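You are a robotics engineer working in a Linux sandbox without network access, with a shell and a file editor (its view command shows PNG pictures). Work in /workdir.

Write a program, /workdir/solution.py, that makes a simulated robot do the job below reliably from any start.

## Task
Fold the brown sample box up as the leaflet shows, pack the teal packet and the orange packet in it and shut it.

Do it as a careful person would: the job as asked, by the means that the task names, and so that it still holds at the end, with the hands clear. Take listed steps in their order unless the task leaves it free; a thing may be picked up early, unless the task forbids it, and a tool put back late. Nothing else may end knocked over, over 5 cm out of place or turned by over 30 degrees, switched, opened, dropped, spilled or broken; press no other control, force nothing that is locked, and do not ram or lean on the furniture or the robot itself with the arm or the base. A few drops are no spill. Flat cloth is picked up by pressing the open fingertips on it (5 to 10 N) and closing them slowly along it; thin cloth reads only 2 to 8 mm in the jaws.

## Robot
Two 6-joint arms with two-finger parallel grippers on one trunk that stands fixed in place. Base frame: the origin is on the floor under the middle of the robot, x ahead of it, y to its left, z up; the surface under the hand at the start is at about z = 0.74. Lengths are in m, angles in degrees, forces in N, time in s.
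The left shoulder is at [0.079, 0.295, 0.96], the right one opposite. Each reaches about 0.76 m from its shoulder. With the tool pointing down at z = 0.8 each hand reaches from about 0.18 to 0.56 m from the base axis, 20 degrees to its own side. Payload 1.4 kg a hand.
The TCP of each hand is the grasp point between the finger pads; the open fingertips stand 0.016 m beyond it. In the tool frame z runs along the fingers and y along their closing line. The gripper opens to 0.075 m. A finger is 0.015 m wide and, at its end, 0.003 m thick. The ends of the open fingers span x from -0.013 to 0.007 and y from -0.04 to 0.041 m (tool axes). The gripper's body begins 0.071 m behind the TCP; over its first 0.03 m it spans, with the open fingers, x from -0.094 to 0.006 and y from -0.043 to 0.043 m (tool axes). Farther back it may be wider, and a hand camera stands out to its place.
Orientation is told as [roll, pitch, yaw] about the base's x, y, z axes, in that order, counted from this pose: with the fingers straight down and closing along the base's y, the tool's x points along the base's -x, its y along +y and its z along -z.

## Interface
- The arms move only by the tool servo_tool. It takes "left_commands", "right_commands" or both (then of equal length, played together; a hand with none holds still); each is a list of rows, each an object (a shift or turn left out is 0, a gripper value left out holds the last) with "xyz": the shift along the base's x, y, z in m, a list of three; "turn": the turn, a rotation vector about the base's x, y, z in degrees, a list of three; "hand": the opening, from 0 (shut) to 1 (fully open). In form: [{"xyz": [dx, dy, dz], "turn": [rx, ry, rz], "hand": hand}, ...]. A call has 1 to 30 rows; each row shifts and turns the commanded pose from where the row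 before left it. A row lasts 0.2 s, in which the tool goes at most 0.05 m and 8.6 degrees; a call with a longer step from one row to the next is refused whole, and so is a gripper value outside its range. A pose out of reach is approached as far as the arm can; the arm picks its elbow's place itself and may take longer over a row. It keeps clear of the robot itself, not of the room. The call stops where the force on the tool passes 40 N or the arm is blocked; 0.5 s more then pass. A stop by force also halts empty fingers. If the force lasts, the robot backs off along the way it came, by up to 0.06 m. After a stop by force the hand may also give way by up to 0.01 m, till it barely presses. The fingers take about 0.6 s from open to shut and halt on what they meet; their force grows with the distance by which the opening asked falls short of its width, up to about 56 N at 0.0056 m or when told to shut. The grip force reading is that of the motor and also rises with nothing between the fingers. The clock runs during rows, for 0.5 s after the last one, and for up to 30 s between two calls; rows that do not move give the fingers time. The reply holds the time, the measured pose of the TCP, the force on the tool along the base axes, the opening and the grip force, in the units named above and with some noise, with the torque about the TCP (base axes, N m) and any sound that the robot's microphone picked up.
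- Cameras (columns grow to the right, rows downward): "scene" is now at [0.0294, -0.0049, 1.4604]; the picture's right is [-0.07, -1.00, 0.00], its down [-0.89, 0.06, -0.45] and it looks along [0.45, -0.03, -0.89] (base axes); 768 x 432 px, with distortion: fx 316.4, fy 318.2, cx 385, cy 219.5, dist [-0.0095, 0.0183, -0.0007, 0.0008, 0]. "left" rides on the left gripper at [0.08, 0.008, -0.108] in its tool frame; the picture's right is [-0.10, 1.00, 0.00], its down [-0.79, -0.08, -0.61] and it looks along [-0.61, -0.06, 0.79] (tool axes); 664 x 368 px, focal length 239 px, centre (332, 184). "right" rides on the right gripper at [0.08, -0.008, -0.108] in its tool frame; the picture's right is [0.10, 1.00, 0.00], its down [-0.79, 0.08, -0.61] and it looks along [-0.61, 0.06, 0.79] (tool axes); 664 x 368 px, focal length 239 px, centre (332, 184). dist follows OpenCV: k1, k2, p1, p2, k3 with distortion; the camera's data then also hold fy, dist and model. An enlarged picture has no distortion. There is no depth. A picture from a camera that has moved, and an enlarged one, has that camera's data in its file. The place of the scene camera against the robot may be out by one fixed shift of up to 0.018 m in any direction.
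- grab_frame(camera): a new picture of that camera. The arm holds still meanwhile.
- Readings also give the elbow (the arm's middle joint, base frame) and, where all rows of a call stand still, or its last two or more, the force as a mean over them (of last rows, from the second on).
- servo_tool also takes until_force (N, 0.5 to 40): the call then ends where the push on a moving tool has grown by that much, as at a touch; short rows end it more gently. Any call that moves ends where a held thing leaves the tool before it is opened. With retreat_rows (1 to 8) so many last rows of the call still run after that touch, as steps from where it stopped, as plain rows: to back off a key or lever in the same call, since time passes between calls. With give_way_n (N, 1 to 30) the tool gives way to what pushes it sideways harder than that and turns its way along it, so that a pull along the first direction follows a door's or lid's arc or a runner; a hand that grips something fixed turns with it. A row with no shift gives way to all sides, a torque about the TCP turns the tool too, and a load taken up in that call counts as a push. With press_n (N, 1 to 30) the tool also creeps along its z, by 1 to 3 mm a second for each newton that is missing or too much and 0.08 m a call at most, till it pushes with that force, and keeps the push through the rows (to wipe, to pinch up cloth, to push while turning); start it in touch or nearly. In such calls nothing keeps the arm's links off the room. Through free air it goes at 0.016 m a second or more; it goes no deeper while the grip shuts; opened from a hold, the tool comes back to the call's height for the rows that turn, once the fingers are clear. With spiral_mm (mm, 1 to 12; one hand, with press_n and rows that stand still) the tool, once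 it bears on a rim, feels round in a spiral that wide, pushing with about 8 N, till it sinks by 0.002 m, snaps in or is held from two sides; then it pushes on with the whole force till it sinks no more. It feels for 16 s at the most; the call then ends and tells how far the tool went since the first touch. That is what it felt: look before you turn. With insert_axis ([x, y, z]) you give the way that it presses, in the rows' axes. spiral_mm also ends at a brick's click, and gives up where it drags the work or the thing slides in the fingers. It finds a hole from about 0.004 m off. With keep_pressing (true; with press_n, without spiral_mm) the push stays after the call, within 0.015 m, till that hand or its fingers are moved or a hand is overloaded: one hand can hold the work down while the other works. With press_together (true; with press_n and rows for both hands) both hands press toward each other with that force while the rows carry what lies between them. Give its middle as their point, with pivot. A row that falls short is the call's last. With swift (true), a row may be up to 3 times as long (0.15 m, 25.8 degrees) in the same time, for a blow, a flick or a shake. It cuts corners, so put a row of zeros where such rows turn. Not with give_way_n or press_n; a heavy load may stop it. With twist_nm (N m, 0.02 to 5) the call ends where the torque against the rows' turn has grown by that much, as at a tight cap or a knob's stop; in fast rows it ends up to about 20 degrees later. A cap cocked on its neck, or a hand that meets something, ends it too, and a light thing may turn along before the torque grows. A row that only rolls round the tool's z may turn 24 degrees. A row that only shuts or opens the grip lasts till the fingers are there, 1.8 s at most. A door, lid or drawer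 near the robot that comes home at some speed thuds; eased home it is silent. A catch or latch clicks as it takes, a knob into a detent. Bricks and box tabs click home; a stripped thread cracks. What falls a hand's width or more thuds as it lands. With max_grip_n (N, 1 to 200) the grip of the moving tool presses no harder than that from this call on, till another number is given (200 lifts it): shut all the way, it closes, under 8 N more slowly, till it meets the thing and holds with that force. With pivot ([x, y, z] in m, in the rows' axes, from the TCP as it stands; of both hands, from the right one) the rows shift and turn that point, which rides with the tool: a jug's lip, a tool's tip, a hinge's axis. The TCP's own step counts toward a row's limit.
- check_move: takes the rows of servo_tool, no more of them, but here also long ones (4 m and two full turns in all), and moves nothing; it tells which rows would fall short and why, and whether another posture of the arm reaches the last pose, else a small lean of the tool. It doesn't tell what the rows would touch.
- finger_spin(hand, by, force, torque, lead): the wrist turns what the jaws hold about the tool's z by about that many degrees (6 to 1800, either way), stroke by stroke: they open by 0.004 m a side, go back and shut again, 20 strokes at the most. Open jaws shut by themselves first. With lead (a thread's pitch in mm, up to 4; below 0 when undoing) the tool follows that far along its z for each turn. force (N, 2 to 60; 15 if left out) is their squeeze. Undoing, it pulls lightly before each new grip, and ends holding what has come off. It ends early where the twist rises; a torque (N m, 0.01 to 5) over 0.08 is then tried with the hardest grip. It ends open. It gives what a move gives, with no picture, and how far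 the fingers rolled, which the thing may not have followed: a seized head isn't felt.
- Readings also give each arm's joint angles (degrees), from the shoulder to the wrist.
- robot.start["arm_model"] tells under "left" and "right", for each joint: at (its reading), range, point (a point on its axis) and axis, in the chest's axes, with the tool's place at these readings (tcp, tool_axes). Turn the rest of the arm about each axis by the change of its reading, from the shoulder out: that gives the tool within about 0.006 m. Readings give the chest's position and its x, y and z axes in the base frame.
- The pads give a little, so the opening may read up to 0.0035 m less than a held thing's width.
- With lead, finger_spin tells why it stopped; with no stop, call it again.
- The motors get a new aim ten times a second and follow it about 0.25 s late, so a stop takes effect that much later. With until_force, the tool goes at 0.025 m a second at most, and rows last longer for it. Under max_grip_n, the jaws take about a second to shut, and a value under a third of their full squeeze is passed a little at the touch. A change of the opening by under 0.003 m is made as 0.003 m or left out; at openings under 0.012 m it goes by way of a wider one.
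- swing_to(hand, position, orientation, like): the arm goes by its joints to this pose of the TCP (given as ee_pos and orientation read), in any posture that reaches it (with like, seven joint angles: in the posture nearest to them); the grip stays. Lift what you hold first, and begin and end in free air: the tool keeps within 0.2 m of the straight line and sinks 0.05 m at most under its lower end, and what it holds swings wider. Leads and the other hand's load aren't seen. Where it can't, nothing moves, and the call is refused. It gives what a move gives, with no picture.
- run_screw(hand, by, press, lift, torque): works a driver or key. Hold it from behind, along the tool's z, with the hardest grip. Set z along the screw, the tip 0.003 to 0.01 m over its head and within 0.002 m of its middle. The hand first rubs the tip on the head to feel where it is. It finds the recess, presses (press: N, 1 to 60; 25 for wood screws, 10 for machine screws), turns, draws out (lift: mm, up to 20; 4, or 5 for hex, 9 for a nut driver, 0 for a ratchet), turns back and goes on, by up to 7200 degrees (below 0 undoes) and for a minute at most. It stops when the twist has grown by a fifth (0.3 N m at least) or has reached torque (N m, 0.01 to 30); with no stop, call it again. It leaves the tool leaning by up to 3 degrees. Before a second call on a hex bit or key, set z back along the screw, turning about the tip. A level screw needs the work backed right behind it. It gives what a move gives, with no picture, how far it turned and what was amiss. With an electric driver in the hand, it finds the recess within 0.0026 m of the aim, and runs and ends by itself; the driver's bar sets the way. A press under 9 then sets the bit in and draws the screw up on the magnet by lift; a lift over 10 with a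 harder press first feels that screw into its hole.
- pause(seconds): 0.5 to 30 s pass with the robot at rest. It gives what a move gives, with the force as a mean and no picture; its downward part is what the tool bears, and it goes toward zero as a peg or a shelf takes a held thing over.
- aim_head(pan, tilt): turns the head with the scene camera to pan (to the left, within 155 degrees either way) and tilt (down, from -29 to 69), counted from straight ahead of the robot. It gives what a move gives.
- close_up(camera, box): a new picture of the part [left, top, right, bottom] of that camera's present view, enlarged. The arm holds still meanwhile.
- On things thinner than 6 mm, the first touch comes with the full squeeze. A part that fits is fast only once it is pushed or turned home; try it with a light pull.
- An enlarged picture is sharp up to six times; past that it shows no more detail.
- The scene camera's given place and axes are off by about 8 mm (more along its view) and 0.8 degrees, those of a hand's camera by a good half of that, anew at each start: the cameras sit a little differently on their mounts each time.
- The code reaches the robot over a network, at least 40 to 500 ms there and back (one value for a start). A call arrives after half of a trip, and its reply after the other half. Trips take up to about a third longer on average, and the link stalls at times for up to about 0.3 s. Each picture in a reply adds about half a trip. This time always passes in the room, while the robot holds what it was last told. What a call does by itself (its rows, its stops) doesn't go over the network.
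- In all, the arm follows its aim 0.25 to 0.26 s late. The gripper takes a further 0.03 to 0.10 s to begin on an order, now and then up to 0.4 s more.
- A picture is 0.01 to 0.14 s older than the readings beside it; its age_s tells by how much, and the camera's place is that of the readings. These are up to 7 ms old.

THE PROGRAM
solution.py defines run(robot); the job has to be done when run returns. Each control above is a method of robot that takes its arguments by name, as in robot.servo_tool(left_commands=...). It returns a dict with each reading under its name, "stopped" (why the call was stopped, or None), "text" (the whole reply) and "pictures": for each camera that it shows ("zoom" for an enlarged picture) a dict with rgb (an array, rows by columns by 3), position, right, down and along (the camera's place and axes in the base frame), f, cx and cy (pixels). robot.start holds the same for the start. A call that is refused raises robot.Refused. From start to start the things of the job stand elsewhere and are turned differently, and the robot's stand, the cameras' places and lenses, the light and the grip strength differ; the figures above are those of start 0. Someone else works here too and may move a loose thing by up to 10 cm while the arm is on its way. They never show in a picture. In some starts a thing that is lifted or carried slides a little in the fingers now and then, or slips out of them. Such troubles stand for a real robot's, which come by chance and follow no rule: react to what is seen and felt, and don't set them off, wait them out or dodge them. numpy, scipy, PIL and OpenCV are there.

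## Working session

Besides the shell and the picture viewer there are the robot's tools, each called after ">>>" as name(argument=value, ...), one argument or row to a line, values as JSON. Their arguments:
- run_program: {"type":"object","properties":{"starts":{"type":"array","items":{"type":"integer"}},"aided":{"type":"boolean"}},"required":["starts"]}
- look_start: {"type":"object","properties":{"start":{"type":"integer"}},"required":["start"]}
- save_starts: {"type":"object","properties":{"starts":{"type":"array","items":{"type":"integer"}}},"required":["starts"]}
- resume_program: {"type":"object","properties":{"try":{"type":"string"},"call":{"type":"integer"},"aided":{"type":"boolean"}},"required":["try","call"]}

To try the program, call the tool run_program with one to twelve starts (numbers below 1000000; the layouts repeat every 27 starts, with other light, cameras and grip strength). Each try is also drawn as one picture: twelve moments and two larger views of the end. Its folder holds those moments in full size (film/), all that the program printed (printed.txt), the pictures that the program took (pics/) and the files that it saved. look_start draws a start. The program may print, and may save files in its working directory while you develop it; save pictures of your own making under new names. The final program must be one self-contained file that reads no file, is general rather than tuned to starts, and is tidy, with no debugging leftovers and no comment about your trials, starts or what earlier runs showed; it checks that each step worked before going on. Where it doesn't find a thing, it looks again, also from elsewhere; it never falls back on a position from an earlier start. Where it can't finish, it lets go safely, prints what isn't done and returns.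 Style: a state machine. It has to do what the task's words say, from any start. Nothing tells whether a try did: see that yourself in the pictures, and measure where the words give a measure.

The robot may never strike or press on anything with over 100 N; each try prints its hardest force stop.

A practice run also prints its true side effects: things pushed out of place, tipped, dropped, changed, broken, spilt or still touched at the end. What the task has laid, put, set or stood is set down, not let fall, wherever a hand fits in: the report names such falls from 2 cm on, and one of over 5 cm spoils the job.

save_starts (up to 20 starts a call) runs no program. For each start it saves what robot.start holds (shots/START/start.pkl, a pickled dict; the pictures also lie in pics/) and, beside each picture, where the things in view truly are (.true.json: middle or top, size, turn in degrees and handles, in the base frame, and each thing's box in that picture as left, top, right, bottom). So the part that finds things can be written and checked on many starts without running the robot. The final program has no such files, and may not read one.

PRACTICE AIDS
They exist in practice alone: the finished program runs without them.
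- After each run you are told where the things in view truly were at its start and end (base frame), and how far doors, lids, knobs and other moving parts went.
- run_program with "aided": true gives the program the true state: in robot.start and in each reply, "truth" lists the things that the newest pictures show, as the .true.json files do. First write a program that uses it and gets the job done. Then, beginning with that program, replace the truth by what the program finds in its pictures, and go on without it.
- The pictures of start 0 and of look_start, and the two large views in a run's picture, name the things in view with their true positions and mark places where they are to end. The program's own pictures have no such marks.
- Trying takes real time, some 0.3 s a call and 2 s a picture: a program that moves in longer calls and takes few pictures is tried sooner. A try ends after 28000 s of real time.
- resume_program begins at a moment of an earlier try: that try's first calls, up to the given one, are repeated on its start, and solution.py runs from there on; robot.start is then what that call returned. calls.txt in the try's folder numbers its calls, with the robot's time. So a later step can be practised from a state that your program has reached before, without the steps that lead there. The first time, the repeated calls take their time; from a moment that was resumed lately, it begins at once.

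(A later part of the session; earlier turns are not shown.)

```bash
cd /workdir && cat src/b_arm.py; cat dev/harness.py; cat dev/x.py; cat /tmp/sh.sh
```

```text
# ---------------------------------------------------------------- the arms

UPPER_ARM, FOREARM, WRIST, ELBOW_SET = 0.264, 0.25225, 0.074, 103.755
WRIST_IN_TOOL = np.array([-0.044, 0.0, -0.16625])
LOWEST = np.array([-120, -88, 14, -88, -88, -118.0])
HIGHEST = np.array([120, 118, 175, 88, 88, 118.0])
INSIDE = np.array([0.5, 0.5, 11, 0.5, 0.5, 0.5])
DRAWING_IN = np.array([0, -0.49, 1, -0.51, 0, 0])
FRICTION_LAG = np.array([0.25, 0.85, 0.55, 0.5, 0.5, 0.35])
GREATEST_LAG = 2.8
STIFFNESS = np.array([75, 75, 80, 14, 12, 10.0])
LINK_RADII = np.array([42, 46, 60, 72, 56, 46, 42, 42, 50, 44, 36, 40, 40]) * MM
BALL = np.array([unit(v) for v in itertools.product((-1, 0, 1), repeat=3) if any(v)])
TIP = 16 * MM
WIDE = 75 * MM


class Solid:
    """A convex piece of the hand, from rectangles (z, x from, x to, y from, y to) in mm along the tool."""

    def __init__(self, *sections):
        self.corners = np.array([[x, y, z] for z, x0, x1, y0, y1 in sections
                                 for x in (x0, x1) for y in (y0, y1)]) * MM
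        self.planes = np.unique(ConvexHull(self.corners).equations.round(6), axis=0)
        self.skin = np.unique(np.vstack([steps(a, b, 12 * MM) for a, b in itertools.combinations(self.corners, 2)
                                         if (np.abs(np.array([a, b]) @ self.planes[:, :3].T + self.planes[:, 3])
                                             < 1e-5).all(0).sum() > 1]).round(4), axis=0)

    def gap(self, points):
        return (self.planes[:, :3] @ points.T + self.planes[:, 3:]).max(0).min(initial=1.0)


FINGER = [Solid((16, -5, 7, 0, 3), (-19, -38, 7, 0, 15.7)), Solid((-19, -38, 7, 0, 15.7), (-71, -94, 7, 0, 35))]
BODY = [Solid((-71, -94, 6, -43, 43), (-101, -94, 6, -43, 43)),
        Solid((-101, -94, -12, -31, 31), (-118, -94, -12, -31, 31)),
        Solid((-118, -75, -13, -31, 31), (-200, -75, -13, -31, 31)),
        Solid((-90, 62, 100, -24, 24), (-130, 62, 100, -24, 24)),
        Solid((-105, -13, 70, -16, 16), (-130, -13, 70, -16, 16))]
FINGER_SKIN, BODY_SKIN = (np.vstack([solid.skin for solid in solids]) for solids in (FINGER, BODY))


def hand_skin(pose, opening):
    finger = FINGER_SKIN + [0, opening / 2, 0]
    return pose(np.vstack([finger, finger * [1, -1, 1], BODY_SKIN]))


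def hand_gaps(pose, opening, points):
    """How far the points keep from the fingers and from the rest of the hand."""
    local = (points - pose.p) @ pose.R
    local = local[(np.abs(local - [0, 0, -0.09]) < [0.14, 0.11, 0.15]).all(1)]
    beside = np.column_stack([local[:, 0], np.abs(local[:, 1]) - opening / 2, local[:, 2]])
    return min(solid.gap(beside) for solid in FINGER), min(solid.gap(local) for solid in BODY)


def tips_at(point, R):
    """The tool pose that has the middle of the fingertips at the point."""
    return Pose(point, R).back(TIP)


def spare(joints):
    """Degrees left to the nearest joint limit, or millimetres to a stretch at which forces read far too high."""
    if joints is None:
        return -99.0
    return min((joints - LOWEST).min(), (HIGHEST - joints).min(), 64.5 * math.radians(joints[2] - LOWEST[2]) ** 2 - 5)


def bounded(joints):
    """These joints brought inside their limits, with the arm drawn in if it is stretched."""
    return np.clip(joints + max(0.0, (LOWEST + INSIDE - joints)[2]) * DRAWING_IN, LOWEST + INSIDE, HIGHEST - INSIDE)


def rows_between(start, end):
    shift, spin = end.p - start.p, np.degrees(twist_of(end.R @ start.R.T))
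    count = 1 + int(max(np.linalg.norm(shift) / 0.048, np.linalg.norm(spin) / 8.4))
    return [{"xyz": (shift / count).tolist(), "turn": (spin / count).tolist()} for _ in range(count)]


class Arm:
    """One arm: its kinematics, the errors found in its readings, and what it was last told.

    Joints (degrees) are azimuth, shoulder, elbow, wrist pitch, wrist side and roll, as they read.
    Poses are true ones unless they are called read.
    """

    def __init__(self, name, reply):
        self.name = name
        self.side = 1 if name == "left" else -1
        self.foot = np.array([0.06, 0.3 * self.side, 0.96])
        self.errors, self.drift = np.zeros(6), np.zeros(6)
        self.mount = Pose()
        self.edges = np.array([-FRICTION_LAG, FRICTION_LAG])
        self.take(reply)
        self.opening = min(self.width, WIDE)
        self.holds = False
        self.mishaps = []
        self.forget_aim()

    def take(self, reply):
        turned = Rotation.from_euler("xyz", reply[self.name + "_orientation"], degrees=True).as_matrix()
        self.read = Pose(reply[self.name + "_ee_pos"], turned @ np.diag([-1.0, 1.0, -1.0]))
        self.joints = self.solve(self.read, stretch=True)
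        self.pose = self.pose_of(self.joints)
        self.width = reply[self.name + "_gripper_width"]

    def forget_aim(self):
        self.aim, self.wanted, self.way = self.read, self.joints, np.zeros(6)

    @property
    def goal(self):
        return self.pose_of(self.wanted)

    def chain(self, joints):
        """Elbow, end of the forearm, wrist centre and tool pose."""
        azimuth, shoulder, elbow, pitch, side, roll = np.radians(joints)
        ahead = np.array([math.cos(azimuth), math.sin(azimuth), 0.0])
        left = np.array([-ahead[1], ahead[0], 0.0])

        def rising(angle):
            return ahead * math.cos(angle) + UP * math.sin(angle)

        slope = math.pi / 2 - shoulder - elbow - pitch
        first = self.foot + 0.02 * ahead + UPPER_ARM * rising(math.pi / 2 - shoulder)
        second = first + FOREARM * rising(math.radians(ELBOW_SET) - shoulder - elbow)
        centre = second + WRIST * rising(slope)
        z = rising(slope) * math.cos(side) + left * math.sin(side)
        x, y = rising(slope - math.pi / 2), left * math.cos(side) - rising(slope) * math.sin(side)
        R = np.array([x * math.cos(roll) + y * math.sin(roll), y * math.cos(roll) - x * math.sin(roll), z]).T
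        return first, second, centre, Pose(centre - R @ WRIST_IN_TOOL, R)

    def solve(self, pose, stretch=False):
        """The joints for a read pose, or None where it is too far."""
        w = pose(WRIST_IN_TOOL) - self.foot
        azimuth = math.atan2(w[1], w[0])
        ahead = np.array([math.cos(azimuth), math.sin(azimuth), 0.0])
        x, y, z = pose.R.T
        side = math.asin(min(1.0, max(-1.0, z[1] * ahead[0] - z[0] * ahead[1])))
        slope = math.atan2(z[2], z @ ahead)
        slope -= 2 * math.pi * (slope > math.pi / 2)
        out, high = w @ ahead - 0.02 - WRIST * math.cos(slope), w[2] - WRIST * math.sin(slope)
        span = math.hypot(out, high)
        cosine = (UPPER_ARM ** 2 + span ** 2 - FOREARM ** 2) / (2 * UPPER_ARM * span)
        if cosine > 1 and not stretch:
            return None
        upper = math.atan2(high, out) + math.acos(min(1.0, cosine))
        fore = math.atan2(high - UPPER_ARM * math.sin(upper), out - UPPER_ARM * math.cos(upper))
        plain = ahead * math.sin(slope) - UP * math.cos(slope)
        set_off = math.radians(ELBOW_SET - 90)
        return np.degrees([azimuth, math.pi / 2 - upper, set_off + upper - fore, fore - set_off - slope, side,
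                           math.atan2(-y @ plain, x @ plain)])

    def pose_of(self, joints):
        return self.chain(joints + self.errors + self.drift)[3]

    def joints_for(self, pose, stretch=False):
        joints = self.solve(pose, stretch)
        return None if joints is None else joints - self.errors - self.drift

    def trust(self, joints):
        """A rating that is low near the postures in which this arm has just had trouble."""
        return min((0.3 + np.abs(joints - posture).max() / 30 for posture in self.mishaps), default=2.0)

    def drifted(self, drift):
        """Note by how much the joints are off, in this posture, beyond their usual errors."""
        self.drift = drift
        self.pose = self.pose_of(self.joints)

    def play_of(self, point):
        """The shift of a point that rides on the tool, and the tool's turn, for a degree of each joint."""
        motions = [self.pose_of(self.joints + joint) @ self.pose.inverse() for joint in np.eye(6)]
        return np.transpose([[*(motion(point) - point), *twist_of(motion.R)] for motion in motions])

    def path_through(self, poses, tolerance=0.015):
        """The joints along straight lines through the poses, or as near to them as the arm gets."""
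        poses = [self.goal, *poses]
        poses = [pose for a, b in zip(poses, poses[1:]) for pose in a.line_to(b)]
        path = [bounded(self.joints_for(pose, stretch=True)) for pose in poses]
        if any(self.pose_of(joints).apart(pose)[0] > tolerance for joints, pose in zip(path, poses)):
            raise Trouble(f"the {self.name} arm cannot reach that far")
        return path

    def links(self, joints):
        """Points along the middle of the arm, from above the elbow to the motor that stands out from the wrist."""
        elbow, end, centre, _ = self.chain(joints + self.errors + self.drift)
        square = turn(toward(joints[0] + 90), -90)
        knee = elbow + (end - elbow) * 0.14 + square @ (end - elbow) * 0.17
        motor = centre + square @ (centre - end)
        return np.vstack([np.linspace(self.foot, elbow, 6)[3:], np.linspace(knee, end, 6),
                          np.linspace(end, centre, 3)[1:], np.linspace(centre, motor, 3)[1:]])

    def bodies(self, joints, opening):
        """The hand and forearm, each convex piece as a set of points."""
        fingers = [(solid.skin + [0, opening / 2, 0]) * [1, s, 1] for solid in FINGER for s in (1, -1)]
        pose, balls = self.pose_of(joints), self.links(joints)[:, None] + LINK_RADII[:, None, None] * BALL
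        return [pose(piece) for piece in fingers + [solid.skin for solid in BODY]] + list(np.hstack([balls[1:], balls[:-1]]))

    def rows_to(self, joints):
        """The rows (mostly one) that bring the arm to these joints, led ahead by what friction holds back."""
        self.way = np.clip(self.way + (joints - self.wanted) / 0.15, -1, 1)
        self.wanted = joints
        lead = self.edges.mean(0) + self.way * (self.edges[1] - self.edges[0]) / 2
        before, self.aim = self.aim, self.chain(np.clip(joints + lead, LOWEST, HIGHEST))[3]
        return rows_between(before, self.aim)

    def aim_before(self, rest):
        """Where the arm aims while these of its rows are still to be run."""
        aim = self.aim
        for row in rest[::-1]:
            aim = Pose(aim.p - row["xyz"], twist(-np.radians(row["turn"])) @ aim.R)
        return aim

    def rows_back(self, rest):
        """After a stop: the rows to where the rest of the rows begin, and that rest."""
        return rows_between(self.read, self.aim_before(rest)) + rest

    def fall_short(self, rest, distance, angle):
        """Note that the row before this rest has fallen short by so much, and so will the rest."""
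        aim = self.aim_before(rest)
        spin = capped(twist_of(self.read.R @ aim.R.T), math.radians(angle))
        self.aim = Pose(self.aim.p + capped(self.read.p - aim.p, distance), twist(spin) @ self.aim.R)

    def learn_lag(self):
        """In free air: note how far each joint stopped short, and turn those that went too far."""
        lag = self.solve(self.aim, stretch=True) - self.joints
        if np.abs(lag).max() > GREATEST_LAG:
            lag = lag * GREATEST_LAG / np.abs(lag).max() / 2
            self.aim = self.chain(self.joints + lag)[3]
        for edge, sign in zip(self.edges, (-1, 1)):
            sliding = self.way * sign > 0.9
            edge[sliding] = np.clip(lag, sign * FRICTION_LAG - 1.2, sign * FRICTION_LAG + 1.2)[sliding]
        short = self.wanted - self.joints
        self.way = np.where(np.abs(short) > 0.07, np.sign(short), 0.8 * self.way)


# ======================= dev harness
import pickle, sys, types, base64, zlib, traceback, io, time
Arm.drift=np.zeros(6);Arm.mishaps=[]
_print=print;LOGF=[None]
def print(*a,loud=False,**k):
    if LOGF[0]: _print(*a,file=LOGF[0],flush=True)
    if loud or not LOGF[0]: _print(*a,**k)
np.set_printoptions(precision=3, suppress=True, linewidth=220)
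TN={'side+':'right side','side-':'left side','front ear+':'right front ear','front ear-':'left front ear','back ear+':'right back ear','back ear-':'left back ear','front':'front wall','top':'wall top','inner':'inner wall','back':'back wall','lid':'lid','flap':'lid flap','wing+':'right lid wing','wing-':'left lid wing'}
SHORT={n:''.join(w[0] for w in n.rstrip('+-').split())+(n[-1] if n[-1] in '+-' else '') for n in HINGES};SHORT['flap']='fl'
_m=types.ModuleType('sol');sys.modules['sol']=_m
for _k,_v in list(globals().items()):
    if isinstance(_v,type) and _v.__module__==Pose.__module__ and _k!='Pose': _v.__module__='sol';setattr(_m,_k,_v)
Pose.__module__='sol';_m.Pose=Pose
def _getstate(v): return {k:x for k,x in v.__dict__.items() if k not in('tint','card','layers')}
def _setstate(v,d):
    v.__dict__.update(d)
    pic={'rgb':v.rgb,'right':v.R[:,0],'down':v.R[:,1],'along':v.R[:,2],'position':v.position,'f':v.f[0],'fy':v.f[1],'cx':v.middle[0]+.5,'cy':v.middle[1]+.5}
    w=View(pic,v.grey);v.tint,v.card,v.layers=w.tint,w.card,w.layers
View.__getstate__=_getstate;View.__setstate__=_setstate
class Spy:
    def __init__(s,robot,n=0,truth=None):
        s.robot,s.n,s.truth,s.start,s.Refused=robot,n,truth or {},robot.start,robot.Refused;s.fresh=set();s.last=robot.start;s.see(robot.start)
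    def see(s,r):
        if 'truth' in r: s.fresh=set()
        for o in r.get('truth',[]): k=o['name'].replace('brown sample box ','');s.truth[k]=o;s.fresh.add(k)
    def __getattr__(s,name):
        def f(**a):
            r=getattr(s.robot,name)(**a);s.n+=1;s.see(r)
            if 'left_ee_pos' in r: s.last=r
            extra=[l for l in r['text'].split('\n') if any(w in l.lower() for w in('sound','click','thud','reach','short','stop','heard')) and 'stops so far' not in l]
            if r['stopped'] or extra: print('   !!',s.n,name,[e.replace('hand out of reach, approached as far as the arm can','OOR')[:150 if 'reach' in e else 70] for e in extra] or r['stopped'])
            return r
        return f
def true_carton(spy,guess):
    T=spy.truth
    if 'brown sample box' not in T: return guess
    ang={n:T[t]['now'] if t in T else guess.angles[n] for n,t in TN.items()}
    b=T['brown sample box'];A=[np.zeros(3)];B=[np.array(b['centre'])];a=[];bb=[]
    for n in('side+','side-','front','back'):
        if TN[n] in spy.fresh:
            o=T[TN[n]];A.append(PANELS[n].pivot);B.append(np.array(o['pivot']));a.append(PANELS[n].axis*.08);bb.append(np.array(o['axis'])*.08)
    if len(A)<3: return Carton.lying(*b['centre'][:2],b['yaw'],ang)
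    A,B=np.array(A),np.array(B)
    R=Rotation.align_vectors(np.vstack([B-B.mean(0),bb]),np.vstack([A-A.mean(0),a]))[0].as_matrix()
    p=B.mean(0)-R@A.mean(0)
    if b['tilt']<.7 and p[2]<.7425: return Carton.lying(*p[:2],heading(R[:,0]),ang)
    return Carton(Pose(p,R),ang)
def tell(c): return f"({c.pose.p[0]*1e3:.0f},{c.pose.p[1]*1e3:.0f}) yaw {c.yaw:.1f} "+(f'tilt {c.tilt:.0f} ' if c.tilt>.5 else '')+' '.join(f'{SHORT[n]}={a:.0f}' for n,a in c.angles.items() if abs(a)>1.5 and not(c.angles['inner']>93 and n[0] in 'sfti' and n!='flap' or c.angles['back']>25 and 'ear' in n))
JOB=[None]
def T(): return tell(true_carton(JOB[0].rig.robot,JOB[0].carton)) if JOB[0].rig.robot.truth and JOB[0].carton else ''
def say(*a): print(f' [{JOB[0].rig.robot.n}]',*a)
def after(cls,name,f):
    old=getattr(cls,name)
    def new(self,*a,**k):
        r=old(self,*a,**k);f(self,r,*a,**k);return r
    new.__name__=name;setattr(cls,name,new)
_take=Bench.take
def take(s,r,*a,**k): say('pinch',r.arm.name,r.name,r.choice);return _take(s,r,*a,**k)
Bench.take=take
_carry=Bench.carry
def carry(s,goal,*a): say('carry to',goal.pose.p[:2],round(goal.yaw));_carry(s,goal,*a)
Bench.carry=carry
after(Rig,'wait',lambda s,r,t:t>1 and say('held',t,T()))
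after(Rig,'squeeze',lambda s,r,arm,o,f:say('squeezed',o,arm.width,s.robot.last[arm.name+'_grip_force'],[round(true_carton(s.robot,JOB[0].carton).angles[n],1) for n in('front','top','inner')]))
after(Rig,'insist',lambda s,r,arm,p,*a,**k:say('insist',((arm.pose.p-p[-1].p)@JOB[0].carton.pose.R/MM).round(),'lead',round(np.linalg.norm(arm.goal.p-p[-1].p)/MM),T()))
def _cal_done(c):
    v=c.state*c.DOUBT
    print('  cal',len(c.sightings),'L',v[:6].round(1),(v[6:9]*1e3).round(1),'R',v[12:18].round(1),(v[18:21]*1e3).round(1),'head',(v[24:27]*1e3).round(1),'miss',np.linalg.norm(c.misfit(c.state)[33:].reshape(-1,6),axis=1).round(1))
CAL=[None]
after(Job,'calibrate',lambda s,r:(_cal_done(CAL[0]),say('blank',tell(s.carton),'| T',T()),pickle.dump((CAL[0].sightings,CAL[0].state,true_carton(s.rig.robot,s.carton)),open('cal.pkl','wb'))))
def hands(job):
    for a in job.rig.arms:
        print('    ',a.name[0],'err',((a.pose.p-a.goal.p)*1e3).round(1),np.degrees(twist_of(a.pose.R@a.goal.R.T)).round(1),'w',a.width,'F',job.rig.robot.last[a.name+'_contact_force'])
def diff(c,t,names=()):
    d=(c.pose.p-t.pose.p)*1e3
    return f'{d[0]:.1f} {d[1]:.1f} {wrap(c.yaw-t.yaw):.1f}'+(f' TILT {c.tilt:.0f}/{t.tilt:.0f}' if abs(c.tilt-t.tilt)>2 else '')+''.join(f' {SHORT[n]}={c.angles[n]:.0f}/{t.angles[n]:.0f}' for n in HINGES if n in names or abs(c.angles[n]-t.angles[n])>3.5)
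_measure=Job.measure
def measure(job,views,doubt):
    spy=job.rig.robot;t=true_carton(spy,job.carton);e=job.carton
    pickle.dump((views,e,(doubt,),{'locked':job.locked,'held':[bool(h) for h in job.held.values()]},t,set(spy.fresh)),open(f'obs_{spy.n:04d}.pkl','wb'))
    fit=_measure(job,views,doubt);d=fit.carton.pose.apart(e.pose)
    tips=' '.join(v.arm.name[0]+str(((v.arm.chain(v.joints+v.arm.errors+q)[3].p-v.arm.chain(v.joints+v.arm.errors)[3].p)*1e3).round().astype(int)).replace(' ',',') for v,q in zip(views[1:],fit.drifts[1:]) if np.abs(q).max()>.05)
    if spy.truth: print(f' [{spy.n}] look m={fit.match:.2f}/{fit.count:.0f} moved {d[0]*1e3:.0f},{d[1]:.0f} err',diff(fit.carton,t,[n for n in doubt if doubt[n]>3]),tips)
    else: print(f' [{spy.n}] look m={fit.match:.2f}/{fit.count:.0f} moved {d[0]*1e3:.0f},{d[1]:.0f}',tell(fit.carton),tips)
    return fit
Job.measure=measure
_cal=Calibration.__init__
def cal_init(s,rig,carton):
    _cal(s,rig,carton);CAL[0]=s
Calibration.__init__=cal_init
TRUE0=[None]
def save(job,label):
    spy=job.rig.robot;job.rig.robot=None;ov=job.overview
    if ov is not None:
        job.overview=types.SimpleNamespace(**{k:getattr(ov,k) for k in('camera','position','R','f','middle','size')})
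    pickle.dump((job,label,spy.n,spy.truth),open(f'ck_{spy.n:04d}_{label}.pkl','wb'));job.rig.robot=spy;job.overview=ov
    print(f"=== {spy.n} t={spy.last['time_s']:.0f} real={time.time()-T0:.0f} {label}",T())
def load(robot):
    job,label,n,truth=pickle.loads(zlib.decompress(base64.b64decode(min(RESUME,key=lambda r:abs(r[0]-robot.start['time_s']))[1])));job.rig.robot=Spy(robot,n,truth)
    ov=View.__new__(View);ov.__dict__.update(job.overview.__dict__);job.overview=ov
    fresh=Job(robot)
    if 'laid' not in job.__dict__: job.laid=set(job.packed)
    for a in job.rig.arms: a.mishaps=list(a.mishaps)
    for k,v in fresh.__dict__.items(): job.__dict__.setdefault(k,v)
    for k,v in fresh.rig.__dict__.items(): job.rig.__dict__.setdefault(k,v)
    return job,label
T0=time.time()
def run(robot):
    LOGF[0]=open('log.txt','w')
    if RESUME and robot.start['time_s']>0: job,label=load(robot);state=getattr(job,GOTO or label)
    else: job=Job(Spy(robot));state=job.survey
    JOB[0]=job;trail=[];troubles=0
    try:
        while state:
            name=state.__name__
            def spied():
                try: return state()
                except (Trouble,ValueError) as e:
                    print(f'TROUBLE [{job.rig.robot.n}] {name}:',str(e)[:150],[f.name for f in traceback.extract_tb(sys.exc_info()[2])][2:],loud=True);hands(job);raise
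            spied.__name__=name
            state=job.step(spied)
            if name!='decide': trail.append(name)
            if state!=job.decide: save(job,state.__name__ if state else 'end')
            troubles+=state==job.recover
            if state and state.__name__==STOP or troubles>MAXT: break
    except Exception:
        e=sys.exc_info();print('CRASH',repr(e[1])[:200],[f'{f.name}:{f.lineno}' for f in traceback.extract_tb(e[2])][1:],loud=True);hands(job)
    t=job.rig.robot.truth
    if t and job.carton and all(c+' packet' in t for c in COLOURS): print('TRUE',[t[TN[n]]['now'] for n in('front','top','inner','back','lid','flap')],[(job.carton.pose.inverse()(t[c+' packet']['centre'])/MM).round().tolist() for c in COLOURS],loud=True)
    print('END',job.rig.robot.n,f'real={time.time()-T0:.0f}',' '.join(f'{k}x{n}' if n>1 else k for k,n in[(k,len(list(g))) for k,g in itertools.groupby(trail)]),'|',job.carton and (tell(job.carton),'gape',round(job.carton.gape,1)),loud=True)
_settle=Rig.settle
def settle(rig,arm,within=1.0*MM):
    HIST.clear();_settle(rig,arm,within);d,a=arm.pose.apart(arm.goal)
    if d>within+2.5*MM or len(HIST)>5:
        print(f'   ?? settle {arm.name} left {d*1e3:.1f}mm {a:.1f}deg',(arm.joints-arm.wanted).round(1),'elbow',arm.wanted[2].round())
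        for h in HIST: print('      hist',*h)
HIST=[]
_ll=Arm.learn_lag
def learn_lag(arm):
    HIST.append((round(arm.pose.apart(arm.goal)[0]*1e3,1),'err',(arm.joints-arm.wanted).round(1)[1:4],'lag',(arm.solve(arm.aim,True)-arm.joints).round(1)[1:4],'way',arm.way.round(1)[1:4]));_ll(arm)
Arm.learn_lag=learn_lag
Rig.settle=settle

def local(job,c): 
    t=job.rig.robot.truth
    if not t: return ''
    o=t[c+' packet'];k=true_carton(job.rig.robot,job.carton)
    return f"{c} at {(k.pose.inverse()(o['centre'])/MM).round()} yaw {wrap(2*(o['yaw']-k.yaw))/2:.0f} tilt {o['tilt']}"
after(Job,'lift',lambda s,r,c,arm,g:say('lifted',arm.name,arm.width,s.rig.robot.last[arm.name+'_grip_force']))
after(Job,'set_down',lambda s,r,c,put:say('set down',local(s,c),'seen',s.packed.get(c),'grip',[i for i,R in enumerate(PACKET_GRIPS) if R is put.R]))
F0=[None]
def tr(rig,r,*a,**k):
    job=JOB[0]
    if STATE[0]=='shut' and rig.robot.truth and len(job.held)==2:
        c=true_carton(rig.robot,job.carton)
        if F0[0] is None: F0[0]=c.pose
        f=lambda p:(job.carton.pose.inverse()(p([0,0,TIP]))/MM).round().astype(int)
        say('S',(F0[0].inverse()(c.pose.p)/MM).round().astype(int),round(wrap(c.yaw-heading(F0[0].R[:,0]))),'tilt',round(c.tilt),[round(c.angles[n]) for n in ('back','lid','flap','wing+','wing-')],*[f'{arm.name[0]}{f(arm.pose)}{f(arm.pose)-f(arm.goal)}' for arm in job.held])
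    if STATE[0]=='lock_front' and rig.robot.truth and job.unsure.get('inner') and len(a)>1 and a[1]==0.3:
        arm=list(a[0])[0];c=true_carton(rig.robot,job.carton);f=lambda p:(job.carton.pose.inverse()(p([0,0,TIP]))/MM).round().astype(int)
        if F0[0] is None: F0[0]=c.pose
        say('L',(F0[0].inverse()(c.pose.p)/MM)[:2].round().astype(int),arm.name[0],f(arm.pose),f(arm.goal),[round(c.angles[n]) for n in ('side+','front ear+','front','top','inner')],np.round(np.array(rig.robot.last[arm.name+'_contact_force'])@c.pose.R).astype(int),round(c.tilt))
after(Rig,'drive',tr)
STATE=[None]
_step=Job.step
def step_(s,state): STATE[0]=state.__name__;F0[0]=None;return _step(s,state)
Job.step=step_
after(Rig,'bear_down',lambda s,r,arm,f:say('bear',f,s.robot.last[arm.name+'_contact_force'],(JOB[0].carton.pose.inverse()(arm.pose([0,0,TIP]))/MM).round(),T()))
grep -v -E "hist|insist" runs/$1*/log.txt | cut -c1-150 | awk '/=== .* shut/{f=1} /^ \[/&&NR==1{f=1} f' | awk '!/ S /||/\[(9[0-9]|8[0-9]|7[0-9]), (5|6|7|8|9)[0-9],/' | head -${2:-45}
```

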